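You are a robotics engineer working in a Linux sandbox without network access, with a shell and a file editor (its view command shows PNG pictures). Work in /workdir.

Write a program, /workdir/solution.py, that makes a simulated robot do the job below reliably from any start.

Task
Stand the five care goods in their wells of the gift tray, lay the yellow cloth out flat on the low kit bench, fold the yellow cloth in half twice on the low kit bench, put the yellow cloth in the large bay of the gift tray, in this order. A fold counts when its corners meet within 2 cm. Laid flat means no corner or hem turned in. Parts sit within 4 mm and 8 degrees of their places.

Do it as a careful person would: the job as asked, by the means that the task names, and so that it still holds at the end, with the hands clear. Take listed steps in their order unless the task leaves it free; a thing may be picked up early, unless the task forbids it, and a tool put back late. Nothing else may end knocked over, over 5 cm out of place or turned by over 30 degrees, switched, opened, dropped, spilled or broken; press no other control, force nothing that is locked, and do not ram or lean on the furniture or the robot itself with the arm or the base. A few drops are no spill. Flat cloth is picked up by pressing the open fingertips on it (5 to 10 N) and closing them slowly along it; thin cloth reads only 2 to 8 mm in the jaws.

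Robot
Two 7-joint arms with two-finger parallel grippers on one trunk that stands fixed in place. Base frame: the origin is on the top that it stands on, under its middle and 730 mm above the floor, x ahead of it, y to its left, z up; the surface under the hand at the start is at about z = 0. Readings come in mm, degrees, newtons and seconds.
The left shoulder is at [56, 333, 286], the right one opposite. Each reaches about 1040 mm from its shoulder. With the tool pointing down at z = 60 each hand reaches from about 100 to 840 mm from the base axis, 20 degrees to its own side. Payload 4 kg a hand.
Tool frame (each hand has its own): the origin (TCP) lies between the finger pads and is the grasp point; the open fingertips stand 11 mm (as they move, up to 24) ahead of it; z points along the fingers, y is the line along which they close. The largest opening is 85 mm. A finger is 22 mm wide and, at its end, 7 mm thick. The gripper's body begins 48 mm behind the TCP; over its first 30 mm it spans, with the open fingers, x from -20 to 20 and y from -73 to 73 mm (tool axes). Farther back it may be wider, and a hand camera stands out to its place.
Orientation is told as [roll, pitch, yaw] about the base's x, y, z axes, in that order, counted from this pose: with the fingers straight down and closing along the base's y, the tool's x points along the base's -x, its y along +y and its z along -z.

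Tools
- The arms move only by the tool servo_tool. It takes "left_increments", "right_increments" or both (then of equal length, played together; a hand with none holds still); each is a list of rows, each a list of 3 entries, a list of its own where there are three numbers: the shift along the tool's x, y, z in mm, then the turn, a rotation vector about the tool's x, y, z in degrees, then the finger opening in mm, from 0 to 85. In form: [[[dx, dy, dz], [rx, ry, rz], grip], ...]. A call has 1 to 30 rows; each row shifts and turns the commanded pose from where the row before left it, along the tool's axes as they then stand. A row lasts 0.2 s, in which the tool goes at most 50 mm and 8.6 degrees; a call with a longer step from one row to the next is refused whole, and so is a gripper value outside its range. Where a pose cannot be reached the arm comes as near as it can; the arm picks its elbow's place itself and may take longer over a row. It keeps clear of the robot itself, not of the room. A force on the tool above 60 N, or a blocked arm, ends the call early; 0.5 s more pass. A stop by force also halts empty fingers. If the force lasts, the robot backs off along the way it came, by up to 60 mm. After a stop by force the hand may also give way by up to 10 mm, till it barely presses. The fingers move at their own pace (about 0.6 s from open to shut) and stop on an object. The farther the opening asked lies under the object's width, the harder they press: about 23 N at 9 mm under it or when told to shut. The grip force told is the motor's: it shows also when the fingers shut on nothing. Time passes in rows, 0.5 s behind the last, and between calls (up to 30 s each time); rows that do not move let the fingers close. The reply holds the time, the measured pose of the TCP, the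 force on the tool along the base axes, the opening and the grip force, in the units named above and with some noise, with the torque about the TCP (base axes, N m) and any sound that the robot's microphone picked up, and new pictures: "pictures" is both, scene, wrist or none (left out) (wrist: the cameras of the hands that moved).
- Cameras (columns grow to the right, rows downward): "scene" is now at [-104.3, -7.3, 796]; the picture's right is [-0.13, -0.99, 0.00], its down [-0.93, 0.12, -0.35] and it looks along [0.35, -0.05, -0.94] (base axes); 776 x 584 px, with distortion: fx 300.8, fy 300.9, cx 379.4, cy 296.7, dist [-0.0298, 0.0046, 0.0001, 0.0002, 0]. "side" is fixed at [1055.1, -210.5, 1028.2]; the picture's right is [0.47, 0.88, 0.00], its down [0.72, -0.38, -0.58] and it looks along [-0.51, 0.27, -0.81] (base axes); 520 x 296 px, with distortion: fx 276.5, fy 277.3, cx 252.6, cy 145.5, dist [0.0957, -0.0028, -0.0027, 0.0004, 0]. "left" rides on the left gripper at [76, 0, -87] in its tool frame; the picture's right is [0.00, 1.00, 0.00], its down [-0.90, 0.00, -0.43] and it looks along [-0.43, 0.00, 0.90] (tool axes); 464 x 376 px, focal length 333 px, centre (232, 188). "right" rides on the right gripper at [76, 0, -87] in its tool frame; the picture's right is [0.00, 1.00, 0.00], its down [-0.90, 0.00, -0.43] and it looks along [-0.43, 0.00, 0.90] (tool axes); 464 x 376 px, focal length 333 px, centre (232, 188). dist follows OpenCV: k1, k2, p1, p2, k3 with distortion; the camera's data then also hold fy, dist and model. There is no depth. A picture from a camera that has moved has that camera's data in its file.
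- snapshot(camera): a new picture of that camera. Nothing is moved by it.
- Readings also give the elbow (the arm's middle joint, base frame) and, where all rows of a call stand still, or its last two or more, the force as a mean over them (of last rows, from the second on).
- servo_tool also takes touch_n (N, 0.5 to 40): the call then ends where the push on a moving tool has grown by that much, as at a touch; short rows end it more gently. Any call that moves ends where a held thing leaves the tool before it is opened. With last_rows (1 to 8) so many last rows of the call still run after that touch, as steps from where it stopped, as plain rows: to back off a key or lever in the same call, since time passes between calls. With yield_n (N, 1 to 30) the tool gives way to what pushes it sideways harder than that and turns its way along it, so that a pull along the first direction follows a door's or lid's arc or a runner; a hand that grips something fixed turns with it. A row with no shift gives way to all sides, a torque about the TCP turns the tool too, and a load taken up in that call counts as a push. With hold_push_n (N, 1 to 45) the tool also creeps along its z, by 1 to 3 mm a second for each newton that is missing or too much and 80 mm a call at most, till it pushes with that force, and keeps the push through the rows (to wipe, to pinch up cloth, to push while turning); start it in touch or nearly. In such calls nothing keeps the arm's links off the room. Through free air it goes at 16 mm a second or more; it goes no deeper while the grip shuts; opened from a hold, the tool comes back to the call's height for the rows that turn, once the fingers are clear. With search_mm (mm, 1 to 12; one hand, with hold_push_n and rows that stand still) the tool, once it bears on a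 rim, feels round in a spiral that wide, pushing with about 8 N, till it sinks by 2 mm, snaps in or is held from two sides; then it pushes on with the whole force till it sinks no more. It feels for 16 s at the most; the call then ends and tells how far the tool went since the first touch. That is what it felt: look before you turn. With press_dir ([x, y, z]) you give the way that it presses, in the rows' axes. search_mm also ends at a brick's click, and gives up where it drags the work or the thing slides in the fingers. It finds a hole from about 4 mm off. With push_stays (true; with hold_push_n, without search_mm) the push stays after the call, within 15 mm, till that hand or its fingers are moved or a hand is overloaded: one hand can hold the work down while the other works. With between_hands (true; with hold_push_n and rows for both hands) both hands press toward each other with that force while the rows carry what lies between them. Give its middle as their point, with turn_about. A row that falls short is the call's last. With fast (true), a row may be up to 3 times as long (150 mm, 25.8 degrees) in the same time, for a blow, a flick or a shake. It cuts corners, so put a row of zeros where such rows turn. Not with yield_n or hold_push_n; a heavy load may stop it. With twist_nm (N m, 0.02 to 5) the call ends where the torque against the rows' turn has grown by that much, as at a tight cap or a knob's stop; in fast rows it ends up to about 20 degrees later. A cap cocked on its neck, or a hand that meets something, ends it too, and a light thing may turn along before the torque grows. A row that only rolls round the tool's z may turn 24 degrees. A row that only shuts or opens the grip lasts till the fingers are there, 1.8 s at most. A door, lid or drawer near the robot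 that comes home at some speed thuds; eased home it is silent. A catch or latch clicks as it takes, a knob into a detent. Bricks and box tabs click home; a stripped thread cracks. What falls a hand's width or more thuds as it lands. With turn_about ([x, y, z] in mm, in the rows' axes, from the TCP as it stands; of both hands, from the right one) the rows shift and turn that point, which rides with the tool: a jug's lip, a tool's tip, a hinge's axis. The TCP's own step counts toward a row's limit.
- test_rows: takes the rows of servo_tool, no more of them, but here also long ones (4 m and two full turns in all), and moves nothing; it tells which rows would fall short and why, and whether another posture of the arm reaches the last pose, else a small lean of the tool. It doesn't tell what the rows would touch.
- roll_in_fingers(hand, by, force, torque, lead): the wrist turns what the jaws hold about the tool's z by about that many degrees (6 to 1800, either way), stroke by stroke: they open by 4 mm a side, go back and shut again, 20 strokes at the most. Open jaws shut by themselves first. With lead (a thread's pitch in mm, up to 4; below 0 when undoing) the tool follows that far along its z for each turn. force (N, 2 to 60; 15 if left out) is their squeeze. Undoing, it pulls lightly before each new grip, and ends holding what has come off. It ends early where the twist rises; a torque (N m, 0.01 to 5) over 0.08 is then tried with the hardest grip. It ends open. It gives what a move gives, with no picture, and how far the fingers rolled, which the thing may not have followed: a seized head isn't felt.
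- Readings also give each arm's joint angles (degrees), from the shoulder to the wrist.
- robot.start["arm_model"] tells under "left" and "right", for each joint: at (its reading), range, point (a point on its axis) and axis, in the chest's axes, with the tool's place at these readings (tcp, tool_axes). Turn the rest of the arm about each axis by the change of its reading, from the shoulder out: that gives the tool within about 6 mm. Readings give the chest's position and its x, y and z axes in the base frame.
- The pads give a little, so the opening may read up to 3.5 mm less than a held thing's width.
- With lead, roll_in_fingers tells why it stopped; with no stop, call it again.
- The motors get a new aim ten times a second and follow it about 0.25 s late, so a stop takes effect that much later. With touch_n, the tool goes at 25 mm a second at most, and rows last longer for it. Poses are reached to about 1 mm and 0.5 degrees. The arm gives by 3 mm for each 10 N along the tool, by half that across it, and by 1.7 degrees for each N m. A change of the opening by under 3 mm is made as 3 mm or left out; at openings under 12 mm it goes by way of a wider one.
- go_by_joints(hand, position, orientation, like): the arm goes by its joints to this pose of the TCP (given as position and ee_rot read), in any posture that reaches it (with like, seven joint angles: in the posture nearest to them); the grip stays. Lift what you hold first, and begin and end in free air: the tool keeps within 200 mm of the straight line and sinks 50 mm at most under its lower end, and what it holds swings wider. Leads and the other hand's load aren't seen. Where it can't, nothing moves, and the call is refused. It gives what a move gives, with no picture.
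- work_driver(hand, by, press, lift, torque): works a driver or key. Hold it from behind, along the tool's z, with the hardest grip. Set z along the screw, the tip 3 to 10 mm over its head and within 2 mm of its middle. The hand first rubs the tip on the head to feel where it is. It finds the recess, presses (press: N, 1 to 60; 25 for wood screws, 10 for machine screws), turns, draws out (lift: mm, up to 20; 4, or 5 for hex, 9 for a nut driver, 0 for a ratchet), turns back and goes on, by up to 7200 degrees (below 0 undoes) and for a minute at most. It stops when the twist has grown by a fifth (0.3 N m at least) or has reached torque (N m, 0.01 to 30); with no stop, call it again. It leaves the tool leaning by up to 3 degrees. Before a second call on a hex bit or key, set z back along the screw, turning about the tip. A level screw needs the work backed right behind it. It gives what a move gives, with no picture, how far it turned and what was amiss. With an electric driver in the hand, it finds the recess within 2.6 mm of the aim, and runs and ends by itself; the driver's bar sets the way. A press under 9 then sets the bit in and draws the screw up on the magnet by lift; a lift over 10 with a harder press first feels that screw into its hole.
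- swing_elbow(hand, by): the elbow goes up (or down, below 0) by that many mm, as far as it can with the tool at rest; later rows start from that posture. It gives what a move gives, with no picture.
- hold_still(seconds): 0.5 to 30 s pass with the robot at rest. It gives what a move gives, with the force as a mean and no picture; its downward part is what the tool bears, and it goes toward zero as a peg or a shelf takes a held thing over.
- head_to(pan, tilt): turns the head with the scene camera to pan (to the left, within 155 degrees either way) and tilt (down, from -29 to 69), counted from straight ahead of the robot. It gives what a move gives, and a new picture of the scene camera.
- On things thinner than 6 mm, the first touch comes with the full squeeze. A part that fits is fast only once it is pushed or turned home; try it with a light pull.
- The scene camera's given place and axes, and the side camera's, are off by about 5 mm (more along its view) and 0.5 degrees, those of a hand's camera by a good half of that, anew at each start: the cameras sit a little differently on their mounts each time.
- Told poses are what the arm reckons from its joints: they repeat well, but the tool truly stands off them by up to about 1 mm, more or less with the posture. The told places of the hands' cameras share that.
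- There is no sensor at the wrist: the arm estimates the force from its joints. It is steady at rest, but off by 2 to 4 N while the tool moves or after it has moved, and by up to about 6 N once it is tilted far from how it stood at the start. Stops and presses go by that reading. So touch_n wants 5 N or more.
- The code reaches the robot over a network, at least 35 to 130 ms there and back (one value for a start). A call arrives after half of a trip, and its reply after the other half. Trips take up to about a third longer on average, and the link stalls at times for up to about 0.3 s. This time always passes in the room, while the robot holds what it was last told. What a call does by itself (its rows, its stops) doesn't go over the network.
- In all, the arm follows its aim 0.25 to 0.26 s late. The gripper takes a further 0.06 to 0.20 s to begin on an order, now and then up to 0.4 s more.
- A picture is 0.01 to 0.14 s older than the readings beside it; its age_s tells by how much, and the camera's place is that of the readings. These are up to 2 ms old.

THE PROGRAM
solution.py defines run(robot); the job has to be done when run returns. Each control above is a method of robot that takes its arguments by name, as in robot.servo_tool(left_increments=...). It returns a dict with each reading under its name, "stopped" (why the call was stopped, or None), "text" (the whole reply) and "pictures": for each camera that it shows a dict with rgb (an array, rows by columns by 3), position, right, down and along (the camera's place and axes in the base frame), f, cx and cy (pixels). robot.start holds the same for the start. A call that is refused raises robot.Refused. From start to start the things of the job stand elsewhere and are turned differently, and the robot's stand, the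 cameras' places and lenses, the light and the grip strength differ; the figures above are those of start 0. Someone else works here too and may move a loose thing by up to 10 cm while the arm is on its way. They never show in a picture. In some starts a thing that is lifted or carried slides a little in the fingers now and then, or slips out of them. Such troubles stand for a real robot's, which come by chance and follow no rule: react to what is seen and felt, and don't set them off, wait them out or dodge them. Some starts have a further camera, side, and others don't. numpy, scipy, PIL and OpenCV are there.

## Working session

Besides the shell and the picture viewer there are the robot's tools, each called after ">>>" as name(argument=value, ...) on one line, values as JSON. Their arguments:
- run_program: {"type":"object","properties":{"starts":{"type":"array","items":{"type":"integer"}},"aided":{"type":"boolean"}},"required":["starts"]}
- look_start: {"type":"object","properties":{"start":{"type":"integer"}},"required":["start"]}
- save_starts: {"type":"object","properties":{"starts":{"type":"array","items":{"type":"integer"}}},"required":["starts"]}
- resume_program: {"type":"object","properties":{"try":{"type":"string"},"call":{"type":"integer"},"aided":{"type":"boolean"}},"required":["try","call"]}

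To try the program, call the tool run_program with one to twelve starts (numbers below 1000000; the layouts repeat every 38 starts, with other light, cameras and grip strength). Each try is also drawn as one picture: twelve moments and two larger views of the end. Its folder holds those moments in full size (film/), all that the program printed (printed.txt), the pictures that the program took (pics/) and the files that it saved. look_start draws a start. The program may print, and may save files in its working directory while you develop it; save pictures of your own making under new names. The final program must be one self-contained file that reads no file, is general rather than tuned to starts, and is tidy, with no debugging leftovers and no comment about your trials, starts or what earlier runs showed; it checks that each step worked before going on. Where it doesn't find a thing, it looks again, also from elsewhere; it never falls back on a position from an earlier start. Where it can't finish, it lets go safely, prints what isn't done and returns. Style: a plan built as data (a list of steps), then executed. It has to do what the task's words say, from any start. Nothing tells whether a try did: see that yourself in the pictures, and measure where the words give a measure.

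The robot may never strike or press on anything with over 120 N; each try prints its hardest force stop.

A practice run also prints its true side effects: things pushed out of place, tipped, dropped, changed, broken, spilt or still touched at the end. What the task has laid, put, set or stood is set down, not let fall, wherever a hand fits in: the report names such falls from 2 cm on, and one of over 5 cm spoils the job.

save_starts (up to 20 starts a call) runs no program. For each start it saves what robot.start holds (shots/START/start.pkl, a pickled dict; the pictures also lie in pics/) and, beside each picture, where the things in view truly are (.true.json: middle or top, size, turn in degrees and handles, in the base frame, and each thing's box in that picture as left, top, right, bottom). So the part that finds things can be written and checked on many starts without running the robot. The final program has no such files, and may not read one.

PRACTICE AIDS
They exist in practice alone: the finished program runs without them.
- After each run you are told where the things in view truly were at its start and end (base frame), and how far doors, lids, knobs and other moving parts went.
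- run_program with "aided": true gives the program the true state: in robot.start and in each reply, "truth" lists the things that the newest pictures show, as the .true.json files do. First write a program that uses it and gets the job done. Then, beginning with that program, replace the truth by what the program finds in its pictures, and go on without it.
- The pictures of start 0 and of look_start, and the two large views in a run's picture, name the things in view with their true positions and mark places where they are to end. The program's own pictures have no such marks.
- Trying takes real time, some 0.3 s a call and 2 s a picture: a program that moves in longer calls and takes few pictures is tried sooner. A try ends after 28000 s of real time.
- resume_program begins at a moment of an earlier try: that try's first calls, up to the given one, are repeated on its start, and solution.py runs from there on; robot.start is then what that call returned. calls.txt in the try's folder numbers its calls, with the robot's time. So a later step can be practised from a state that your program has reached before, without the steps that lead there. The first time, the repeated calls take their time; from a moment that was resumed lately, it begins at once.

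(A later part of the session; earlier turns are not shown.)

```bash
cd /workdir; cat dev/base.py dev/dbg.py
```

```text
import functools
import itertools
import math
from collections import namedtuple

import numpy as np
import cv2
from scipy.spatial.transform import Rotation

HANDS = ('left', 'right')
DOWN = np.diag([-1.0, 1.0, -1.0])
UP = np.array([0.0, 0.0, 1.0])
Posture = namedtuple('Posture', 'elbow reach lean twist bend roll')


def unit(v):
    v = np.asarray(v, float)
    return v / (np.linalg.norm(v) + 1e-12)


def cross(a, b):
    return np.array([a[1] * b[2] - a[2] * b[1], a[2] * b[0] - a[0] * b[2], a[0] * b[1] - a[1] * b[0]])


def angle_between(a, b):
    return math.degrees(math.acos(max(-1.0, min(1.0, unit(a) @ unit(b)))))


def rpy(roll, pitch, yaw):
    return Rotation.from_euler('xyz', [roll, pitch, yaw], degrees=True).as_matrix() @ DOWN


def turn(vector):
    return cv2.Rodrigues(np.radians(np.asarray(vector, float)))[0]


def turn_of(matrix):
    return Rotation.from_matrix(matrix).as_rotvec(degrees=True)


def heading(v):
    return math.degrees(math.atan2(v[1], v[0]))


def way(angle):
    return np.array([math.cos(math.radians(angle)), math.sin(math.radians(angle))])


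def wrap(angle):
    return (angle + 180.0) % 360.0 - 180.0


def at(xy, z):
    return np.array([xy[0], xy[1], z], float)


class Arms:
    UPPER, FORE, HAND = 421.0, 314.5, 309.5

    def __init__(self, robot):
        self.robot = robot
        self.now = robot.start
        self.grip = {h: 85.0 for h in HANDS}
        chest = np.array(robot.start['chest position'], float)
        self.shoulder = {h: chest + robot.start['arm_model'][h]['point'][1] for h in HANDS}

    def pose(self, hand):
        return np.array(self.now[hand + '_position'], float), rpy(*self.now[hand + '_ee_rot'])

    def width(self, hand):
        return self.now[hand + '_gripper_width']

    def posture(self, hand, p, R):
        """The arm's posture for a pose, with the elbow up."""
        line = p - self.HAND * R[:, 2] - self.shoulder[hand]
        reach = np.linalg.norm(line)
        d = min(reach, self.UPPER + self.FORE - 1)
        a = (self.UPPER ** 2 - self.FORE ** 2 + d * d) / (2 * d)
        e = unit(line)
        elbow = a * e + math.sqrt(max(self.UPPER ** 2 - a * a, 0)) * unit(UP - e * e[2])
        fore = unit(d * e - elbow)
        hinge = unit(cross(fore, R[:, 2]))
        return Posture(self.shoulder[hand] + elbow, reach, math.degrees(math.atan2(elbow[:2] @ unit(e[:2]), elbow[2])), angle_between(hinge, unit(cross(elbow, fore))),
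                       angle_between(fore, R[:, 2]), math.degrees(math.atan2(cross(hinge, -R[:, 1]) @ R[:, 2], -hinge @ R[:, 1])))

    def ease(self, hand, p, R, passing=False):
        """How far a pose lies inside what the arm can do; below 0 it is out of reach."""
        arm = self.posture(hand, p, R)
        return min((arm.reach - 255) / 4, (722 - arm.reach) / 4, arm.lean + 12 * passing, (100 - arm.twist) / 2, 2 * (arm.bend - 8), 113 - arm.bend,
                   99 if passing else 162 - abs(arm.roll))

    def apart(self, *poses):
        """The least gap between the two hands and forearms."""
        parts = [[0, 0, z, 47] for z in range(-125, -340, -35)] + [[78, y, -100, 22] for y in (-25, 25)]
        parts = np.array(parts + [[0, y, -68, 20] for y in (-50, 0, 50)] + [[-30, 0, -100, 23]])
        balls = []
        for hand, (p, R) in zip(HANDS, poses):
            fore = np.linspace(p - self.HAND * R[:, 2], self.posture(hand, p, R).elbow, 7)
            balls.append((np.vstack([p + parts[:, :3] @ R.T, fore]), np.concatenate([parts[:, 3], np.full(7, 55)])))
        (a, ra), (b, rb) = balls
        return (np.linalg.norm(a[:, None] - b, axis=-1) - ra[:, None] - rb).min()

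    def reached(self, hand, pose):
        p, R = self.pose(hand)
        return np.linalg.norm(p - pose[0]) < 6 and np.linalg.norm(turn_of(R.T @ pose[1])) < 4

    def go_by_joints(self, hand, p, R):
        """Goes to a pose high in the air, in the arm's usual posture."""
        side, here = 1 if hand == 'left' else -1, self.pose(hand)[0]
        self.go({hand: [(at(here, max(here[2], 220)),)]})
        like = [-side * heading(p - self.shoulder[hand]), 25, 0, 90, 0, 65, side * self.posture(hand, p, R).roll]
        try:
            self.now = self.robot.go_by_joints(hand=hand, position=list(map(float, p)), like=like,
                                               orientation=Rotation.from_matrix(R @ DOWN).as_euler('xyz', degrees=True).tolist())
        except self.robot.Refused:
            self.now = self.robot.swing_elbow(hand=hand, by=300)
        log('  ->', self.now[hand + '_joint angles'])

    def straighten(self, hand):
        """Brings an empty arm back to its usual posture if its elbow has swung out or its wrist has turned over."""
        joints = self.now[hand + '_joint angles']
        if joints[1] < -15 or abs(joints[2]) > 75 or joints[5] < 0:
            log('STRAIGHTEN', joints)
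            azimuth = heading(self.pose(hand)[0] - self.shoulder[hand])
            self.go_by_joints(hand, at(self.shoulder[hand][:2] + 420 * way(azimuth), 220), rpy(0, 0, azimuth + 180))

    def legs(self, hand, stops):
        """Splits a path into shifts, swings of the tool's axis and twists about it that the wrist can follow."""
        p, R = self.pose(hand)
        grip = self.grip[hand]
        roll = self.posture(hand, p, R).roll
        told = self.now[hand + '_joint angles'][6] * (1 if hand == 'left' else -1)
        roll = told + wrap(roll - told)
        legs = []
        for stop in stops:
            q, Q, g = (tuple(stop) + (None, None))[:3]
            q = p if q is None else np.asarray(q, float)
            Q = R if Q is None else Q
            grip = grip if g is None else min(g, 85)
            axis = np.cross(R[:, 2], Q[:, 2])
            swing = unit(axis) * math.degrees(math.atan2(np.linalg.norm(axis), R[:, 2] @ Q[:, 2]))
            twist = turn_of((turn(swing) @ R).T @ Q)[2]
            for t in np.linspace(0, 1, 13)[1:]:
                roll += wrap(self.posture(hand, p + t * (q - p), turn(t * swing) @ R @ turn([0, 0, t * twist])).roll - roll)
            if abs(roll) > 190 and abs(twist) > 1:
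                twist -= math.copysign(360, roll)
                roll -= math.copysign(360, roll)
            legs.append((p, R, q - p, swing, twist, grip))
            p, R = q, Q
        return legs

    def trace(self, hand, stops):
        """Poses along a path, from its first stop on."""
        return [(p + t * shift, turn(t * swing) @ R @ turn([0, 0, t * twist]))
                for p, R, shift, swing, twist, _ in self.legs(hand, stops)[1:]
                for t in np.linspace(0, 1, 4 + int(np.linalg.norm(shift) / 12 + math.hypot(np.linalg.norm(swing), twist) / 8))]

    def rows(self, paths, step, angle):
        legs = {h: self.legs(h, stops) for h, stops in paths.items()}
        counts = np.max([[max(1, math.ceil(np.linalg.norm(l[2]) / step),
                              math.ceil(math.hypot(np.linalg.norm(l[3]), l[4]) / angle)) for l in ls]
                         for ls in legs.values()], axis=0)
        rows = {}
        for hand, ls in legs.items():
            rows[hand] = []
            for (p, R, shift, swing, twist, grip), n in zip(ls, counts):
                before = R
                for i in range(1, n + 1):
                    after = turn(swing * i / n) @ R @ turn([0, 0, twist * i / n])
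                    rows[hand].append([(before.T @ shift / n).tolist(), turn_of(before.T @ after).tolist(), float(grip)])
                    before = after
        return rows

    def play(self, rows, pictures=None, **options):
        total = len(next(iter(rows.values())))
        for i in range(0, total, 30):
            part = {h + '_increments': r[i:i + 30] for h, r in rows.items()}
            if pictures and i + 30 >= total:
                part['pictures'] = pictures
            self.now = self.robot.servo_tool(**part, **options)
            for hand, r in rows.items():
                self.grip[hand] = r[min(i + 30, total) - 1][2]
            if self.now['stopped']:
                break
        return self.now['stopped']

    def go(self, paths, step=45.0, angle=8.3, **options):
        return self.play(self.rows(paths, step, angle), **options)

import time as _time
_T0 = _time.time()
def log(*a):
    with open('log.txt', 'a') as f:
        f.write(' '.join(str(np.round(x, 1).tolist()) if isinstance(x, (np.ndarray, float, np.floating)) else str(x) for x in a) + '\n')
def show(b, tag, hands=HANDS):
    L = b.now
    log(tag, f"t{L['clock']:.0f}/{_time.time()-_T0:.0f}", *[f"|{h[0]} {np.round(L[h+'_position']).astype(int).tolist()} {np.round(L[h+'_ee_rot']).astype(int).tolist()} F{np.round(L[h+'_wrist_force']).astype(int).tolist()} w{L[h+'_gripper_width']} g{L[h+'_grip_force']:.0f}" for h in hands], (L['stopped'] or '')[:60])
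def truth(b, name='yellow cloth'):
    for t in b.now.get('truth', []):
        if t['name'] == name: return t
def oc(b):
    t = truth(b)
    return (np.array(t['own_corners']).astype(int).tolist(), t['lies_open']) if t else None
NAMES={'tin':'tin of table wax','bottle':'small oil bottle','dauber':'turned wax dauber','stick':'blue filler stick','block':'red rubbing block'}
def err(bench,name,p,R):
    t=truth(bench.arms,NAMES[name])
    if p is None: return []
    return [p, round(lean_of(-R))]+(['err',p-t['centre'],t['tilt']] if t else [])

_play = Arms.play
def _traced(self, rows, pictures=None, **o):
    r = _play(self, rows, pictures, **o); L = self.now
    _traced.n += -(-len(next(iter(rows.values()))) // 30)
    with open('trace.txt', 'a') as f:
        f.write(f"{_traced.n} t{L['clock']:.0f} " + ' '.join(f"|{h[0]} {np.round(L[h+'_position']).astype(int).tolist()} {np.round(L[h+'_ee_rot']).astype(int).tolist()} F{np.round(L[h+'_wrist_force']).astype(int).tolist()} w{L[h+'_gripper_width']} q{np.round(L[h+'_joint angles']).astype(int).tolist()}".replace(', ', ',') for h in rows) + f" {list(o) or ''} {list(L['pictures']) or ''} {(L['stopped'] or '')[:90]}\n")
    return r
_traced.n = 0
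Arms.play = _traced

def dump(arms, move, held, mount, t):
    import pickle
    with open('held.pkl', 'ab') as f:
        pickle.dump(dict(name=move.name, held=held, mount=mount.copy(), truth=t, pic=arms.now['pictures']['left'], pose=arms.pose('left'), width=arms.width('left')), f)

def keep(arms, bench, sheet, where):
    import pickle
    with open('sheets.pkl', 'ab') as f:
        pickle.dump(dict(views=[v.raw for v in sheet.views], mount=bench.mount.copy(), where=where, truth=truth(arms), clock=arms.now['clock']), f)
```

```bash
cd /workdir; cat dev/sheet.py dev/cloth.py dev/x5.py
```

```text
# ---------------------------------------------------------------- seeing the cloth

SIDE = 288.0
Tip = namedtuple('Tip', 'index point sides runs angle worth')


def left_of(v):
    return np.array([-v[1], v[0]])


def fit_line(points):
    """A point on the line through these points, its direction (first to last) and their spread about it."""
    middle = points.mean(0)
    _, spread, axes = np.linalg.svd(points - middle, full_matrices=False)
    return middle, axes[0] * math.copysign(1, axes[0] @ (points[-1] - points[0])), spread[1] / math.sqrt(len(points))


def meeting(a, b):
    return a[0] + a[1] * ((b[0] - a[0]) @ left_of(b[1])) / (a[1] @ left_of(b[1]) + 1e-9)


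class Sheet:
    """The cloth as it lies: the outline that all the pictures agree on, anticlockwise, and the tips on it."""
    STEP = 2.0

    def __init__(self, views, middle):
        self.views, self.chart = views, Chart(middle, 330, 2, 1.25)
        yellow, shown = 1.0, False
        for view in views:
            uv = view.project(self.chart.points)
            yellow = np.minimum(yellow, np.where(view.shows(uv), sample(view.colour('cloth'), uv), 1))
            shown |= view.shows(uv)
        mask = cv2.morphologyEx(((yellow > 0.4) & shown).astype(np.uint8), cv2.MORPH_CLOSE, np.ones((3, 3)))
        patch = largest_patch(mask)
        self.share = 0 if patch is None else cv2.contourArea(patch) * self.chart.step ** 2 / SIDE ** 2
        if self.share < 0.04:
            return
        self.mask = cv2.fillPoly(0 * mask, [patch], 1)
        self.middle = self.chart.points[self.mask > 0].mean(0)[:2]
        self.whole = bool(shown[cv2.dilate(self.mask, np.ones((9, 9))) > 0].all())
        ring = self.chart.place(patch)
        ring = ring[::-1] if cv2.contourArea(ring.astype(np.float32), True) < 0 else ring
        ring = sum(np.roll(ring, k, 0) for k in (-1, 0, 1)) / 3
        along = np.concatenate([[0], np.cumsum(np.linalg.norm(np.diff(ring, axis=0), axis=1))])
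        self.ring = np.column_stack([np.interp(np.arange(0, along[-1], self.STEP), along, c) for c in ring.T])
        self.tips = sorted(self.find_tips(), key=lambda tip: -tip.worth)

    def stretch(self, index, start, end):
        """The outline from start to end millimetres on from one of its points."""
        steps = np.arange(0, abs(end - start) + 1, self.STEP) * math.copysign(1, end - start) + start
        return self.ring[(index + np.rint(steps / self.STEP).astype(int)) % len(self.ring)]

    def run(self, index, sign):
        """The far end of the straight stretch of outline that begins at one of its points."""
        points = self.stretch(index, 0, sign * 1.2 * SIDE)
        for n in range(8, len(points)):
            chord = points[n] - points[2]
            if np.abs((points[2:n] - points[2]) @ left_of(unit(chord))).max() > 2.5 + 0.022 * np.linalg.norm(chord):
                return points[n - 3]
        return points[-1]

    def creases(self):
        """How sharply the shading changes inside the outline."""
        shade = self.chart.paint(self.views, lambda view: view.tint[..., 0])[0]
        inside = cv2.erode(self.mask, np.ones((7, 7))).astype(np.float32)
        fine, coarse = (cv2.GaussianBlur(shade * inside, (0, 0), s) / (cv2.GaussianBlur(inside, (0, 0), s) + 1e-6) for s in (1.5, 6))
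        return np.abs(fine - coarse) * inside

    def find_tips(self):
        ahead, behind = (np.roll(self.ring, k, 0) - self.ring for k in (-8, 8))
        turned = np.degrees(np.arctan2(behind[:, 1] * ahead[:, 0] - behind[:, 0] * ahead[:, 1], (ahead * behind).sum(1))) % 360
        for index in np.flatnonzero((turned < 140) & (turned <= np.min([np.roll(turned, k) for k in range(-7, 8)], 0))):
            lines = [fit_line(self.stretch(index, sign * 5, sign * 38)) for sign in (1, -1)]
            point = meeting(*lines)
            blunt = np.linalg.norm(self.stretch(index, -10, 10) - point, axis=1).min()
            point = point if blunt < 8 else self.ring[index]
            ends = [self.run(index, sign) - point for sign in (1, -1)]
            angle = angle_between(lines[0][1], lines[1][1])
            near = (np.linalg.norm(self.chart.points[..., :2] - point, axis=-1) < 48) & (self.mask > 0)
            crease = np.percentile(self.creases[near], 97)
            doubts = ((angle - 88) / 16, max(blunt - 2, 0) / 4, max(lines[0][2], lines[1][2]) / 1.5, max(crease - 0.04, 0) / 0.08)
            log('   tip', point, round(angle), blunt, lines[0][2], lines[1][2], int(1000 * crease), [round(np.linalg.norm(e)) for e in ends])
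            yield Tip(index, point, [line[1] for line in lines], ends, angle, 1 / (1 + sum(d * d for d in doubts)))

    def corners(self):
        """The corners, anticlockwise, of the four straight lines that fit the outline best."""
        box = cv2.boxPoints(cv2.minAreaRect(self.ring.astype(np.float32))).astype(float)
        box = box[::-1] if cv2.contourArea(box.astype(np.float32), True) < 0 else box
        lines = []
        for a, b in zip(box, np.roll(box, -1, 0)):
            along, length = unit(b - a), np.linalg.norm(b - a)
            points = self.ring[(np.abs((self.ring - (a + b) / 2) @ along) < 0.42 * length)
                               & ((self.ring - (a + b) / 2) @ left_of(along) < (self.middle - (a + b) / 2) @ left_of(along))]
            lines.append(fit_line(points) if len(points) > 5 else (a, along))
        return np.array([meeting(lines[k - 1], lines[k]) for k in range(4)])

    def misfit(self, length, width):
        """How far the outline is from a rectangle of this size, in millimetres."""
        sides = np.linalg.norm(self.corners - np.roll(self.corners, -1, 0), axis=1)
        sizes = min(np.abs(sides - np.tile(size, 2)).max() for size in ((length, width), (width, length)))
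        missing = max(np.linalg.norm(self.ring - corner, axis=1).min() for corner in self.corners)
        quad = self.corners.astype(np.float32)
        astray = max(abs(cv2.pointPolygonTest(quad, tuple(point), True)) for point in self.ring[::3])
        return sizes, missing, astray


# ---------------------------------------------------------------- handling the cloth

Pinch = namedtuple('Pinch', 'xy across width')
Hold = namedtuple('Hold', 'merit pinches forward length gap')
Stance = namedtuple('Stance', 'centre angle gap z lean')
SIGN = {'left': 1, 'right': -1}


def leaning(toward, angle):
    """The turn that moves the hand's body toward a direction."""
    return turn(angle * at(left_of(toward), 0))


def corner_pinch(point, a, b):
    inward = unit(unit(a) + unit(b))
    return Pinch(point + 24 * inward, heading(inward) + 90, 36)


class Carry:
    """One or two hands that hold the cloth, as a rigid pair; angle is the heading from the right to the left one."""

    def __init__(self, hands, yaws, forward, splay):
        self.hands, self.yaws, self.forward, self.splay = hands, yaws, forward, splay

    def pose(self, hand, stance):
        out = SIGN[hand] * way(stance.angle)
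        R = leaning(way(stance.angle + self.forward), stance.lean) @ leaning(out, self.splay) @ rpy(0, 0, stance.angle + self.yaws[hand])
        return at(stance.centre + out * stance.gap / 2, stance.z) - tip_length(0) * R[:, 2], R

    def paths(self, stances):
        return {hand: [self.pose(hand, stance) for stance in stances] for hand in self.hands}


def blend(a, b, count):
    return [Stance(*(u + (v - u) * (k + 1) / count for u, v in zip(a, b))) for k in range(count)]


class Folder:
    """Opens, folds and packs the cloth."""

    def __init__(self, arms, bench):
        self.arms, self.bench = arms, bench
        self.sheet = None
        self.where = bench.heap.p[:2] if bench.heap else None
        bench.heap = None
        grid = Chart((400, 0), 120, 0, 10).points.reshape(-1, 3)
        self.centre = grid[(np.minimum(self.room(grid), 250) - 0.4 * np.linalg.norm(grid - [410, 0, 0], axis=1)).argmax(), :2]
        log('centre', self.centre, self.room(at(self.centre, 0)[None]))

    def room(self, points):
        """How far points on the bench lie from its edges, the things on it and the robot's own feet."""
        feet = [np.linalg.norm(points[:, :2] - foot[:2], axis=1) - 110 for foot in (*self.arms.shoulder.values(), np.zeros(2))]
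        return np.min([self.bench.top.inset(points), *feet] + [solid.distance(points) for solid in self.bench.solids()], 0)

    def park(self):
        p = self.arms.pose('right')[0]
        home = self.arms.shoulder['right'] + [330, -20, -70]
        if np.linalg.norm(p - home) > 20:
            self.arms.go({'right': [(at(p, max(p[2], 135)),), (home, rpy(0, 0, 180), 85)]})
        self.arms.straighten('right')

    def glance(self, pan):
        """Where the head camera sees the cloth, or None."""
        self.arms.now = self.arms.robot.head_to(pan=pan, tilt=62)
        self.bench.note_heap([View(self.arms.now['pictures']['scene'])], self.bench.top.p, 720)
        heap, self.bench.heap = self.bench.heap, None
        return heap and heap.p[:2]

    def see(self):
        """Finds the cloth and takes its outline."""
        self.park()
        for pan in (0, 0, 25, -25, 50):
            where = self.glance(pan) if self.where is None else self.where
            if where is None:
                continue
            log('  SEE', where)
            sheet = Sheet(self.bench.look(at(where, 0), 420, 13, (-85, 85)), where)
            keep(self.arms, self.bench, sheet, where)
            self.where = sheet.middle if sheet.share > 0.04 else None
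            if self.where is not None and (sheet.whole or np.linalg.norm(sheet.middle - where) < 30):
                self.sheet = sheet
                return sheet
        return None

    def route(self, carry, pick, angle, hold, centre, lean):
        """The stances that lift the cloth till it hangs, and those that then lay it down by drawing it forward."""
        forward, length = way(angle + carry.forward), hold.length
        start = centre - forward * (length / 2 + 60)
        high = Stance(centre if len(carry.hands) == 2 else start, angle, pick.gap, length + 35, 0)
        lift = [pick._replace(z=45)] + blend(pick._replace(z=45), high, 2 + int(abs(angle - pick.angle) / 20))
        profile = ((0, length + 35, 0), (20, length - 5, 0), (60, length - 35, 0.2), (length + 20, 30, 0.8), (length + 60, 6 + 0.25 * lean, 1))
        return lift, [Stance(start + s * forward, angle, hold.gap or pick.gap, z, share * lean) for s, z, share in profile]

    def margin(self, carry, stances, length):
        """How much room the arms and the laid cloth have on a route; below 0 it can't be taken."""
        arms, paths, worst = self.arms, carry.paths(stances), 30
        for hand, poses in paths.items():
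            rolls = np.unwrap([arms.posture(hand, *pose).roll for pose in poses], period=360)
            worst = min(worst, 162 - np.abs(rolls).max(), *(arms.ease(hand, *pose, passing=True) for pose in poses))
            if worst < 0:
                return worst
            worst = min(worst, 20 + clearance(hand_balls(40, 0), poses, self.bench.solids()).min() * 10)
        if len(paths) == 2:
            worst = min(worst, *(3 * arms.apart(*poses) for poses in zip(*paths.values())))
        end, forward = stances[-1], way(stances[-1].angle + carry.forward)
        cloth = [at(end.centre - back * forward + side * (end.gap / 2 + 20) * way(end.angle), 0)
                 for back in np.linspace(-20, length + 30, 5) for side in (-1, 0, 1)]
        return min(worst, self.room(np.array(cloth)).min() / 2 + 3)

    def plan(self, hold, angles=None, lean=0, splay=0):
        """Chooses the hands, how they are turned and which way the cloth is laid: (carry, pinches, lift, lay) or None."""
        best, pair = (0, None), len(hold.pinches) == 2
        orders = [dict(zip(HANDS, p)) for p in itertools.permutations(hold.pinches)] if pair else [{h: hold.pinches[0]} for h in HANDS]
        for pinches in orders:
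            places = np.array([pinch.xy for pinch in pinches.values()])
            angle = 90 + wrap(heading(places[0] - places[-1]) - 90) if pair else hold.forward
            if pair and abs(angle - 90) > 115:
                continue
            pick = Stance(places.mean(0), angle, np.linalg.norm(places[0] - places[-1]), 0, 0)
            forwards = (90, -90) if hold.forward is None else (math.copysign(90, wrap(hold.forward - angle)) if pair else 0,)
            ends = angles or (range(0, 181, 15) if pair else [angle + wrap(a - angle) for a in range(0, 360, 15)])
            for forward, *flips in itertools.product(forwards, *[(90, -90)] * len(pinches)):
                carry = Carry(list(pinches), {h: p.across + flip - angle for (h, p), flip in zip(pinches.items(), flips)}, forward, splay)
                if any(self.arms.ease(hand, *carry.pose(hand, pick)) < 0 for hand in pinches):
                    continue
                for end in ends:
                    lift, lay = self.route(carry, pick, end, hold, self.centre, lean)
                    margin = self.margin(carry, [pick] + lift + lay, hold.length)
                    worth = margin and min(margin, 15) / (1 + abs(end - angle) / 200)
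                    if worth > best[0]:
                        best = worth, (carry, pinches, pick, lift, lay)
        log('  plan', best[0], best[1] and [list(best[1][1]), round(best[1][2].angle), round(best[1][4][0].angle), best[1][0].forward])
        return best[1]

    def press(self, hands, widths, force):
        """Sets the fingertips on the bench and slides them to the given openings."""
        arms = self.arms
        arms.go({h: [(arms.pose(h)[0] - UP * (arms.pose(h)[0][2] - 10),)] for h in hands}, step=4, touch_n=6)
        rows = {h: [[[0, 0, 0], [0, 0, 0], arms.grip[h] + (widths[h] - arms.grip[h]) * share] for share in (0.5, 1)] for h in hands}
        arms.play(rows, hold_push_n=force)

    def pinch(self, carry, pinches, pick, force, slack):
        """Pinches the cloth up with each hand; true if all of them have it."""
        arms = self.arms
        for hand in carry.hands:
            p, R = carry.pose(hand, pick._replace(z=95))
            here = arms.pose(hand)[0]
            aside = at(SIGN[hand] * way(pick.angle) * max(0, 220 - pick.gap) * (hand == 'right'), 0) * (len(pinches) - 1)
            arms.go({hand: [(at(here, max(here[2], 135)),), (p + aside, R, pinches[hand].width), (p,)]})
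        groups = [[hand] for hand in carry.hands] if slack or len(pinches) == 1 else [carry.hands]
        for hands in groups:
            arms.go({h: [carry.pose(h, pick._replace(z=30 if slack else 12)), (None,)] for h in hands}, step=25)
            self.press(hands, dict.fromkeys(hands, 0), force)
            show(arms, '  pinched', hands)
            if hands is not groups[-1]:
                arms.go({h: [carry.pose(h, pick._replace(z=12, gap=pick.gap - 2 * slack))] for h in hands}, step=15)
        arms.go(carry.paths([pick._replace(z=45, gap=pick.gap - slack * (len(groups) - 1))]), step=15)
        return self.holding(carry)

    def holding(self, carry):
        return all(self.arms.width(hand) > 0.5 for hand in carry.hands)

    def let_go(self, carry, width, pressing):
        arms = self.arms
        if pressing:
            self.press(carry.hands, dict.fromkeys(carry.hands, width), 4)
        else:
            arms.go({h: [(None, None, width), (None,)] for h in carry.hands})
        arms.go({h: [backed(arms.pose(h), 15), backed(arms.pose(h), 80)] for h in carry.hands}, step=25)
        if len(carry.hands) == 2:
            (p, _), (q, _) = map(arms.pose, HANDS)
            arms.go({'right': [(q + unit(q - p) * max(0, 230 - np.linalg.norm(q - p)),)]})

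    def spread(self, hold):
        """Lifts the cloth by one or two places, pulls it taut between them and lays it down again."""
        arms, plan = self.arms, self.plan(hold)
        if not plan:
            return False
        carry, pinches, pick, lift, lay = plan
        if carry.hands == ['right']:
            arms.go({'left': [(arms.shoulder['left'] + [400, 40, -50], rpy(0, 0, 180))]})
        if self.pinch(carry, pinches, pick, 8, 20):
            lift = [s._replace(gap=max(s.gap - 20, min(s.gap, 115))) for s in lift]
            arms.go(carry.paths(lift), step=30)
            show(arms, '  up', carry.hands)
            if len(pinches) == 2 and self.holding(carry):
                arms.go(carry.paths([lift[-1]._replace(gap=hold.gap + 15)]), step=1.5, touch_n=5)
                gap = np.linalg.norm(arms.pose('left')[0] - arms.pose('right')[0])
                show(arms, f'  taut {pick.gap:.0f} {hold.gap:.0f} {gap:.0f}')
                lay = [s._replace(gap=gap - 4) for s in lay]
            log('   hang', oc(arms))
            for _ in range(3):
                if not arms.go(carry.paths(lay[:1] * 3 + lay[1:]), step=28):
                    break
            show(arms, '  laid', carry.hands)
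            self.where = self.centre
        else:
            show(arms, '  MISSED', carry.hands)
        self.let_go(carry, 38, True)
        return True

    def holds(self, sheet, tired):
        """Ways to take hold of the cloth that would open it further."""
        for tip in sheet.tips:
            first = corner_pinch(tip.point, *tip.sides)
            yield Hold(0.2 * tip.worth + 9 * tired * tip.worth, (first,), heading(tip.point - first.xy), 1.33 * SIDE, 0)
            for run, sign in zip(tip.runs, (1, -1)):
                length, along = np.linalg.norm(run), unit(run)
                inward = sign * left_of(along)
                if 0.88 * SIDE < length < 1.08 * SIDE:
                    far = [t for t in sheet.tips if np.linalg.norm(t.point - tip.point - run) < 18]
                    second = corner_pinch(far[0].point if far else tip.point + run, -along, inward)
                    yield Hold(tip.worth * (2.2 + (far[0].worth if far else 0)), (first, second), heading(-inward), SIDE - 20, length - 34)
                elif 150 < length < SIDE:
                    second = Pinch(tip.point + run - 22 * along + 14 * inward, heading(along), 36)
                    yield Hold(tip.worth * 2 * length / SIDE, (first, second), heading(-inward), SIDE - 10, length - 39)
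                reach = np.linalg.norm(sheet.ring - tip.point, axis=1)
                if reach.max() > 1.15 * SIDE and length > 50:
                    head, edge = sheet.ring[reach.argmax()], tip.point + min(length - 5, 85) * along + 15 * inward
                    axis = unit(edge - head)
                    pinches = Pinch(head + 24 * axis, heading(axis) + 90, 40), Pinch(edge, heading(axis) + 90, 34)
                    yield Hold(tip.worth * (0.5 + min(length, 90) / 150), pinches, heading(sign * left_of(axis)) + 180, 0.9 * SIDE,
                               np.linalg.norm(edge - head) - 24)
        for a, b in itertools.combinations(sheet.tips, 2):
            if 140 < np.linalg.norm(a.point - b.point) < 1.04 * SIDE:
                pinches = corner_pinch(a.point, *a.sides), corner_pinch(b.point, *b.sides)
                outward = left_of(a.point - b.point) * np.sign(left_of(a.point - b.point) @ (a.point - sheet.middle))
                yield Hold(2.2 * a.worth * b.worth, pinches, heading(outward), SIDE - 20, SIDE - 34)

    def lay_flat(self):
        best, stalled = 0, 0
        for _ in range(ROUNDS):
            sheet = self.see()
            if not sheet:
                return False
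            log('SHEET', round(sheet.share, 2), sheet.middle, np.array(sheet.misfit(SIDE, SIDE)), oc(self.arms))
            if max(sheet.misfit(SIDE, SIDE)) < 10:
                return True
            best, stalled = (sheet.share, 0) if sheet.share > best + 0.03 or sheet.share > 0.85 else (best, stalled + 1)
            for hold in sorted(self.holds(sheet, stalled > 2), key=lambda hold: -hold.merit)[:12]:
                log(' HOLD', round(hold.merit, 2), [np.round(p.xy).tolist() for p in hold.pinches], hold.gap)
                if self.spread(hold):
                    best, stalled = (0, 0) if len(hold.pinches) == 1 else (best, stalled)
                    break
        return False
ROUNDS=6
def run(robot):
    arms=Arms(robot); bench=Bench(arms)
    ok=bench.survey() and Folder(arms,bench).lay_flat()
    print(ok); log('DONE',ok,arms.now['clock'])
```

```bash
cd /workdir; cat dev/goods.py
```

```text
# ---------------------------------------------------------------- choosing grips

# Heights on each thing's axis at which it is gripped, and how far the fingertips may reach past that point.
GRIPS = {'tin': ((20,), (6, 9)), 'bottle': ((38, 47), (14, 9, 5)), 'dauber': ((42,), (14, 9, 5)),
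         'stick': ((29,), (10, 6, 2.5)), 'block': ((20,), (9, 5, 2.5))}
FOUND = 0.24
Move = namedtuple('Move', 'merit name pick opening thickness goal place')


@functools.cache
def hand_balls(opening, held):
    """The hand as balls (x, y, z, radius) in the tool frame, with the fingertips as far ahead as they come."""
    tip = tip_length(held)
    balls = [[x, side * (opening / 2 + y), tip - 2 - back, 2]
             for back, thick in ((0, 7), (8, 7), (16, 7.5), (26, 12), (38, 17))
             for y in (2, thick - 2) for x in (-9, 0, 9) for side in (1, -1)]
    balls += [[0, side * (opening / 2 + 12), tip - 54, 14] for side in (1, -1)]
    balls += [[0, y, -68, 20] for y in (-53, -27, 0, 27, 53)] + [[-30, 0, -100, 24]]
    balls += [[78, y, -100, 22] for y in (-25, 0, 25)] + [[0, 0, z, 48] for z in range(-125, -330, -40)]
    return np.array(balls)


def clearance(balls, poses, solids):
    """For each pose, the least gap between the balls and the solids or the bench top."""
    p, R = (np.array(part) for part in zip(*poses))
    points = p[:, None] + balls[:, :3] @ R.transpose(0, 2, 1)
    gaps = points[..., 2] + 1.5
    low, high = points.min((0, 1)) - 60, points.max((0, 1)) + 60
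    for solid in solids:
        size = np.linalg.norm(solid.half)
        if (solid.p + size > low).all() and (solid.p - size < high).all():
            gaps = np.minimum(gaps, solid.distance(points))
    return (gaps - balls[:, 3]).min(1)


def lean_of(R):
    return math.degrees(math.acos(np.clip(-R[2, 2], -1, 1)))


def plumb(R):
    """The nearest orientation with the fingers straight down."""
    return turn(unit(cross(R[:, 2], -UP)) * lean_of(R)) @ R


def relative(frame_pose, pose):
    return frame_pose[1].T @ (pose[0] - frame_pose[0]), frame_pose[1].T @ pose[1]


def compose(frame_pose, pose):
    return frame_pose[0] + frame_pose[1] @ pose[0], frame_pose[1] @ pose[1]


def raised(pose, by):
    return pose[0] + UP * by, pose[1]


def backed(pose, by):
    return pose[0] - by * pose[1][:, 2], pose[1]


class Bench:
    """What is known of the bench and the things on it, and the looking that keeps it up to date."""

    def __init__(self, arms):
        self.arms, self.mount = arms, np.zeros(6)
        self.top = self.tray = self.board = self.heap = None
        self.goods = {}

    def view(self):
        """The left camera's picture from the last move."""
        view = View(self.arms.now['pictures']['left'], self.mount, (*self.arms.pose('left'), self.arms.width('left')))
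        view.raw = self.arms.now['pictures']['left'], (*self.arms.pose('left'), self.arms.width('left'))  #DBG
        return view

    def look(self, target, distance, slant, bearings):
        """Pictures of target from several sides; at bearing 0 the camera stands beyond it."""
        views, target = [], np.asarray(target, float)
        self.arms.straighten('left')
        azimuth = heading(target - self.arms.shoulder['left'])
        if self.arms.now['left_joint angles'][6] * self.arms.posture('left', target, rpy(0, 0, azimuth + 180 + bearings[0])).roll < 0:
            bearings = bearings[::-1]
        for bearing in bearings:
            poses = []
            for nearer, less, turned in itertools.product((1, 0.85, 0.7), (0, 10, 20), (1, 0.7, 1.3)):
                R = rpy(0, 25.5 - slant + less, azimuth + 180 + bearing * turned)
                poses.append((target - R @ (nearer * distance * np.array([-0.43, 0, 0.903]) + [76, 0, -87]), R))
            pose = max(poses, key=lambda pose: min(self.arms.ease('left', *pose), 3))
            p, R = self.arms.pose('left')
            self.arms.go({'left': [(at(p, max(p[2], 135)),), (*pose, 85), (None,)]}, pictures='wrist')
            if 'left' in self.arms.now['pictures']:
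                views.append(self.view())
        return views

    def others(self, without):
        return [Solid(*pose, GOODS[name].size, GOODS[name].round) for name, pose in self.goods.items() if name != without]

    def solids(self, without=None):
        solids = TRAY.solids(*self.tray) + [s for s in (self.board, self.heap) if s]
        if self.board:
            solids.append(Solid(at(self.board.p, 14), self.board.R, (32, 32, 10)))
        return solids + self.others(without)

    def well(self, name):
        return compose(self.tray, (np.array([Tray.WELLS[name][0], Tray.ROW, Tray.SEAT + GOODS[name].height / 2]), np.eye(3)))

    def seated(self, name):
        if name not in self.goods:
            return False
        p, R = relative(self.well(name), self.goods[name])
        return np.linalg.norm(p[:2]) < 3 and abs(p[2]) < 4.5 and R[2, 2] > 0.995

    def survey(self):
        """Finds the bench and the tray, and sets the left camera's mount right by the tray's edges."""
        scene = View(self.arms.robot.start['pictures']['scene'])
        self.arms.go({'right': [(self.arms.shoulder['right'] + [280, 20, -20],)]})
        for pan in (20, -20, 50):
            self.top = find_bench(scene)
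            p = find_tray([scene], self.top, self.top.p, 560, 4)[1]
            high = self.look(p + at(130 * unit((p - self.arms.shoulder['left'])[:2]), 0), 580, 3, (-80, 80))
            _, p, R = find_tray(high, self.top, p, 60, 2.5)
            views = self.look(p + R @ [0, -85, 20], 275, 20, (-125, -45, 45, 125))
            self.mount[:] = 0
            p, R, support = fit_edges(TRAY, p, R, views + high, (10, 10, 0.7, 0.1, 0.1, 3), (14, 8, 4, 3, 2, 1.5, 1.5), self.mount)
            log('tray', p, heading(R[:, 0]), support, self.mount)
            if support > 0.55:
                self.tray = p, R
                self.board = find_board(high, p, 450, 3)
                self.note_heap(high, p, 520)
                return True
            self.arms.now = self.arms.robot.head_to(pan=pan, tilt=62)
            scene = View(self.arms.now['pictures']['scene'])
        return False

    def note_heap(self, views, middle, half):
        chart = Chart(middle, half, 12, 3)
        patch = largest_patch((chart.paint(views, lambda v: v.colour('cloth'))[0] > 0.4) & (self.top.inset(chart.points) > -20))
        if patch is not None and cv2.contourArea(patch) * chart.step ** 2 > 4000:
            self.heap = Heap(chart, cv2.fillPoly(np.zeros(chart.points.shape[:2], np.uint8), [patch], 1))

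    def follow_tray(self, views):
        """Brings the tray's pose up to date, with what stands in it."""
        inside = {name: relative(self.tray, pose) for name, pose in self.goods.items() if self.seated(name)}
        freedom = (2, 2, 0.01, 0.01, 0.01, 0.6)
        p, R, support = fit_edges(TRAY, *self.tray, views, freedom, (3, 2, 1.5))
        if support < 0.4:
            _, p, R = find_tray(views, self.top, self.tray[0], 140, 2.5)
            p, R, support = fit_edges(TRAY, p + UP * self.tray[0][2], R, views, (5, 5, 0.01, 0.01, 0.01, 3), (8, 4, 3, 2, 1.5))
        log('follow', p - self.tray[0], support)
        if support >= 0.4:
            self.tray = p, R
            self.goods.update({name: compose(self.tray, pose) for name, pose in inside.items()})
        return support >= 0.4

    def note(self, name, views, middle, radius):
        """Looks for one of the goods, in its well and within radius of middle."""
        fit, well = (0.0,), self.well(name)
        if np.linalg.norm((well[0] - middle)[:2]) < radius + 10:
            fit = refine(GOODS[name], *well, views, (1, 1, 2, 3, 3, 2), above=Tray.INSERT + 1)
        if fit[0] < 1.4 * FOUND:
            fit = max(fit, locate(name, views, middle, radius), key=lambda fit: fit[0])
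        quality, p, R = (*fit, None, None)[:3]
        log('note', name, radius, round(quality, 2), *err(self, name, p, R))
        if quality < FOUND or self.top.inset(p) < -15:
            return False
        self.goods[name] = p, R
        return True

    def note_wells(self):
        """Checks what stands in the wells."""
        views = self.look(self.well('dauber')[0], 260, 30, (-100, 60))
        self.follow_tray(views)
        for name, (p, _) in list(self.goods.items()):
            if np.linalg.norm((p - self.well(name)[0])[:2]) < 20 and not self.note(name, views, self.well(name)[0], 60):
                del self.goods[name]

    def inspect(self, target):
        """A close look round a place, for all the loose goods near it."""
        views = self.look(at(target, 20), 285, 32, (-115, 0, 115))
        for name in GOODS:
            if name not in self.goods:
                self.note(name, views, target, 160)
            elif not self.seated(name) and np.linalg.norm((self.goods[name][0] - target)[:2]) < 100:
                p = self.goods.pop(name)[0]
                self.note(name, views, p, 15) or self.note(name, views, p, 150)

    def search(self, first=None):
        """Looks over the bench, place by place, until all the goods are found."""
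        middle = self.board.p if self.board else self.tray[0]
        places = [middle] + [middle + at(200 * d, 0) for d in circle(6)] + [self.tray[0] + self.tray[1] @ [x, -280, 0] for x in (120, -120)]
        for place in ([] if first is None else [first]) + [p for p in places if self.top.inset(p) > 0]:
            if len(self.goods) == len(GOODS):
                break
            views = self.look(at(place, 15), 430, 24, (-120, -40, 40, 120))
            if place is middle:
                self.board = find_board(views, middle, 200, 2) or self.board
            for name in GOODS:
                if name not in self.goods:
                    self.note(name, views, place, 250)


class Packer:
    """Stands the goods in their wells with the left hand."""

    def __init__(self, arms, bench):
        self.arms, self.bench = arms, bench
        self.misses = dict.fromkeys(GOODS, 0)

    def holds(self, name):
        """Ways to hold a thing: merit, the tool's pose in the thing's frame, the thickness between the jaws, the side."""
        shape, (p, R) = GOODS[name], self.bench.goods[name]
        slants = (0, 15, 30) if R[2, 2] > 0.85 else (0, 15, 30, 45, 55, 65, 90)
        sides = range(0, 360, 15 if shape.round else 90)
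        for height, depth, slant, sign, side in itertools.product(*GRIPS[name], slants, (1, -1), sides):
            L = turn([0, 0, side]) @ turn([0, sign * slant, 0]) @ DOWN
            lean = lean_of(R @ L)
            if lean < 56 and (slant or sign > 0) and (slant < 45 or abs((R @ L)[2, 1]) < 0.3):
                thickness = shape.size[0 if side % 180 else 1]
                merit = 0.2 * depth - 0.05 * slant - 0.04 * lean - 0.002 * max(slant - 45, 0) ** 2 - 6 * abs((R @ L)[2, 1]) * (slant > 30)
                yield merit, (UP * (height - shape.height / 2) + (depth - tip_length(thickness)) * L[:, 2], L), thickness, side

    def goals(self, name, side):
        """Where a thing may be set down, as (kind, merit, poses): its well, or the free bench for a new grip."""
        shape, bench = GOODS[name], self.bench
        p, R = bench.well(name)
        column = np.vstack([p + UP * z + 0.6 * shape.hull @ R.T for z in (0, 20)])
        if all(solid.distance(column).min() > 0 for solid in bench.others(name)):
            yield 'well', 14, [(p, R @ turn([0, 0, yaw])) for yaw in range(0, 360, 15 if shape.round else 180)]
        spots = [bench.tray[0] + bench.tray[1] @ [x, y, 0] for y in (-245, -320) for x in (130, 40, -50)]
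        spots = [s for s in spots if bench.top.inset(s) > 80 and min(o.distance(at(s, 8)[None])[0] for o in bench.solids(name)) > 75]
        yaws = [turn([0, 0, yaw]) for yaw in range(0, 360, 30)]
        yield 'stand', 6 if bench.goods[name][1][2, 2] < 0.95 else -12, [(at(s, shape.height / 2), Z) for s in spots for Z in yaws]
        if bench.goods[name][1][2, 2] < 0.5:
            lying = [Z @ turn([0, 90 * way_up, 0]) @ turn([0, 0, -side]) for Z in yaws for way_up in (1, -1)]
            yield 'lay', -3, [(at(s, -(shape.hull @ Q[2]).min()), Q) for s in spots[:2] for Q in lying]

    def best_move(self, name):
        shape, solids = GOODS[name], self.bench.solids(name)
        p, R = self.bench.goods[name]
        if shape.round:
            R = turn([0, 0, heading(R[:, 2])]) @ turn([0, lean_of(-R), 0])
            self.bench.goods[name] = p, R
        picks = []
        for thickness, holds in itertools.groupby(sorted(self.holds(name), key=lambda h: h[2]), key=lambda h: h[2]):
            holds = [(h, compose((p, R), h[1])) for h in holds]
            holds = [(h, pose, min(self.arms.ease('left', *pose), self.arms.ease('left', *backed(pose, 70)))) for h, pose in holds]
            holds = [hold for hold in holds if hold[2] > 0]
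            for play in (11, 7, 4) if holds else ():
                balls = hand_balls(thickness + 2 * play, thickness)
                gaps = np.minimum(*(clearance(balls, [backed(hold[1], by) for hold in holds], solids) for by in (0, 20)))
                picks += [(h[0] + 0.6 * min(gap, 8) + 4 * min(gap - 2, 0) + 0.3 * play + 0.06 * min(ease, 20), h, pose, thickness + 2 * play)
                          for (h, pose, ease), gap in zip(holds, gaps) if gap > -1.5]
        best, tried = None, set()
        for merit, (_, hold, thickness, side), pose, opening in sorted(picks, key=lambda pick: -pick[0]):
            kind = (round(hold[0][2]), round(hold[1][2, 2], 2), round(hold[1][2, 0], 2), 0 if shape.round else side)
            if kind in tried or (best and merit + 18 < best.merit):
                continue
            tried.add(kind)
            for goal, bonus, targets in self.goals(name, side):
                tools = [compose(target, hold) for target in targets]
                tools = [(tool, min(self.arms.ease('left', *tool), self.arms.ease('left', *raised(tool, 60)))) for tool in tools]
                tools = [(tool, ease) for tool, ease in tools if ease > 0 and lean_of(tool[1]) < (35 if goal == 'well' else 70)]
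                gaps = clearance(hand_balls(thickness + 4, thickness), [tool for tool, _ in tools], solids) if tools else []
                for (tool, ease), gap in zip(tools, gaps):
                    worth = merit + bonus + 0.7 * min(gap, 4) + 0.04 * min(ease, 30)
                    if gap > 0.3 and (not best or worth > best.merit):
                        best = Move(worth, name, pose, opening, thickness, goal, tool)
        return best

    def grasp(self, move):
        """Takes hold of the thing, if a last look finds it and its neighbours where they were."""
        arms, bench, shape = self.arms, self.bench, GOODS[move.name]
        hover = backed(move.pick, 70)
        arms.go({'left': [(at(hover[0], max(hover[0][2], 135)), hover[1], 85), hover, (None,)]}, pictures='wrist')
        if arms.now['stopped']:
            return False
        p, R = bench.goods[move.name]
        q, _, support = fit_edges(shape, p, R, [bench.view()], (2, 2, 0.5, 1, 1, 2), (4, 3, 2, 1.5))
        log('hover', round(support, 2), q - p)
        if support < 0.3 or np.linalg.norm(q - p) > 3:
            return False
        arms.go({'left': [(None, None, move.opening), (None,), backed(move.pick, 50)]}, step=20)
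        stopped = arms.go({'left': [move.pick]}, step=5, touch_n=12)
        if stopped and np.linalg.norm(arms.pose('left')[0] - move.pick[0]) > 2.5:
            show(arms, 'blocked', ['left'])
            return self.withdraw(move.opening)
        arms.go({'left': [(None, None, 0), (None,)]})
        show(arms, 'closed', ['left'])
        return abs(arms.width('left') - move.thickness + 2) < 7 or self.withdraw(move.opening)

    def withdraw(self, opening):
        self.arms.go({'left': [(None, None, opening), (None,)]})
        pose = self.arms.pose('left')
        self.arms.go({'left': [backed(pose, 12), (*backed(pose, 24), opening + 6), backed(pose, 70)]}, step=12)
        return False

    def carry(self, move, held, to):
        """Carries the thing over the others, with room for it to slide down in the fingers."""
        arms = self.arms
        shape, solids, start = GOODS[move.name], self.bench.solids(move.name), arms.pose('left')
        load = held[0] + shape.hull @ held[1].T
        load = np.vstack([load, load + [0, 0, 22]])
        balls = np.vstack([hand_balls(move.thickness, move.thickness), np.column_stack([load, np.zeros(len(load))])])
        for lift in range(20, 200, 10):
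            level = max(start[0][2] + lift, to[0][2])
            stops = [(at(start[0], level), start[1]), (at(to[0], level), to[1])]
            if min(arms.ease('left', *pose, passing=True) for pose in arms.trace('left', stops)) < 4:
                stops[1:1] = [(p, plumb(R)) for p, R in stops]
            if clearance(balls, arms.trace('left', stops), solids).min() > 8:
                break
        log('carry', lift, len(stops))
        if not arms.go({'left': [raised(start, 10)]}, step=10):
            arms.go({'left': stops + [to, (None,)]}, step=28, angle=7, pictures='wrist')
        if self.holding(move) and not arms.reached('left', to):
            log('SHORT')
            arms.go_by_joints('left', *raised(to, 110))
            arms.go({'left': [to, (None,)]}, step=28, pictures='wrist')

    def holding(self, move):
        return self.arms.width('left') > min(move.thickness - 8, 12)

    def sense_hold(self, move, held):
        """The thing's pose in the fingers, from the picture of the last move."""
        shape, view, tool = GOODS[move.name], self.bench.view(), self.arms.pose('left')
        view.eye, view.axes = tool[1].T @ (view.eye - tool[0]), view.axes @ tool[1]
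        sag = unit(-tool[1][2] * [1, 0, 1])
        slid = [(held[0] + down * sag + aside * cross(sag, [0, 1, 0]), turn([0, pitch, 0]) @ held[1])
                for down in range(0, 45, 6) for aside in (-10, -5, 0, 5, 10) for pitch in (-9, 0, 9)]
        order = np.argsort(-colour_match(shape, *map(np.array, zip(*slid)), [view], -999))
        guesses = [(held, 1.25, 4, 1)] + [(slid[i], 1, 9, 3) for i in order[:60]]
        fits = []
        for pose, trust, reach, play in guesses:
            p, R, support = fit_edges(shape, *pose, [view], (play, 0.3, play, 0.3, play, 0.3), (reach, 4, 3, 2, 1.5), above=-999)
            tilt = np.linalg.norm(turn_of(R @ held[1].T))
            fits.append((trust * support * colour_match(shape, p[None], R[None], [view], -999)[0] ** 0.3 / (1 + tilt / 100), p, R))
        quality, p, R = max(fits, key=lambda fit: fit[0])
        t = truth(self.arms, NAMES[move.name])
        log('held', int(100 * quality), int(100 * fits[0][0]), p - held[0], turn_of(R @ held[1].T), 'true', relative(tool, (np.array(t['centre']), np.eye(3)))[0] - held[0] if t else '', t['tilt'] if t else '')
        dump(self.arms, move, held, self.bench.mount, t)
        return (p, R) if quality > 0.22 else held

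    def set_down(self, move, held, target):
        """Lowers the thing onto its place, feeling for the well where it meets the rim."""
        arms = self.arms
        R = target[1] @ held[1].T
        tool = target[0] - R @ held[0], R
        arms.go({'left': [raised(tool, 30), (None,), (None,)]}, step=10)
        arms.go({'left': [raised(tool, -8)]}, step=3, touch_n=6)
        show(arms, 'down', ['left']); log('  over', arms.pose('left')[0] - tool[0])
        if move.goal == 'well' and 5 < arms.pose('left')[0][2] - tool[0][2] < 17 and self.holding(move):
            still = [[[0, 0, 0], [0, 0, 0], arms.grip['left']]] * 3
            arms.play({'left': still}, hold_push_n=8, search_mm=4, press_dir=(-R[2]).tolist())
            log('  search', arms.pose('left')[0] - tool[0], arms.now['text'].splitlines()[-1][:200])
        return arms.pose('left')[0][2] - tool[0][2] < 5

    def shift(self, move):
        """Takes one thing to its well or to a place for a new grip."""
        arms, bench, name = self.arms, self.bench, move.name
        log('MOVE', name, move.goal, round(move.merit, 1), move.pick[0], 'lean', round(lean_of(move.pick[1])), round(lean_of(move.place[1])), move.opening)
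        if not self.grasp(move):
            return False
        p, R = bench.goods.pop(name)
        planned = relative(move.pick, (p, R))
        held = relative(arms.pose('left'), (p, R))[0] * [1, 0, 1], planned[1]
        target = compose(move.place, planned)
        on_tray, landed = relative(bench.tray, target), False
        self.carry(move, held, raised(move.place, 45))
        for attempt in range(3):
            if self.holding(move) and (attempt or 'left' not in arms.now['pictures']):
                arms.go({'left': [raised(arms.pose('left'), 30), (None,)]}, step=15, pictures='wrist')
            if not self.holding(move):
                show(arms, 'lost', ['left'])
                return self.withdraw(85)
            if move.goal == 'well':
                bench.follow_tray([bench.view()])
                target = compose(bench.tray, on_tray)
            held = self.sense_hold(move, held)
            landed = self.set_down(move, held, target)
            if landed:
                break
        self.withdraw(arms.width('left') + 6)
        bench.goods[name] = target
        return landed

    def fill_wells(self):
        bench, last = self.bench, None
        for _ in range(22):
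            bench.search(last)
            waiting = [name for name in bench.goods if not bench.seated(name)]
            moves = [move for move in map(self.best_move, waiting) if move]
            if not moves:
                break
            name = max(moves, key=lambda move: move.merit - 5 * self.misses[move.name]).name
            last = bench.goods[name][0]
            bench.inspect(last)
            move = name in bench.goods and self.best_move(name)
            if not move or not self.shift(move):
                self.misses[name] += 1
            last = self.arms.pose('left')[0]
            if move and move.goal == 'well':
                bench.note_wells()
        return all(bench.seated(name) for name in GOODS)
```

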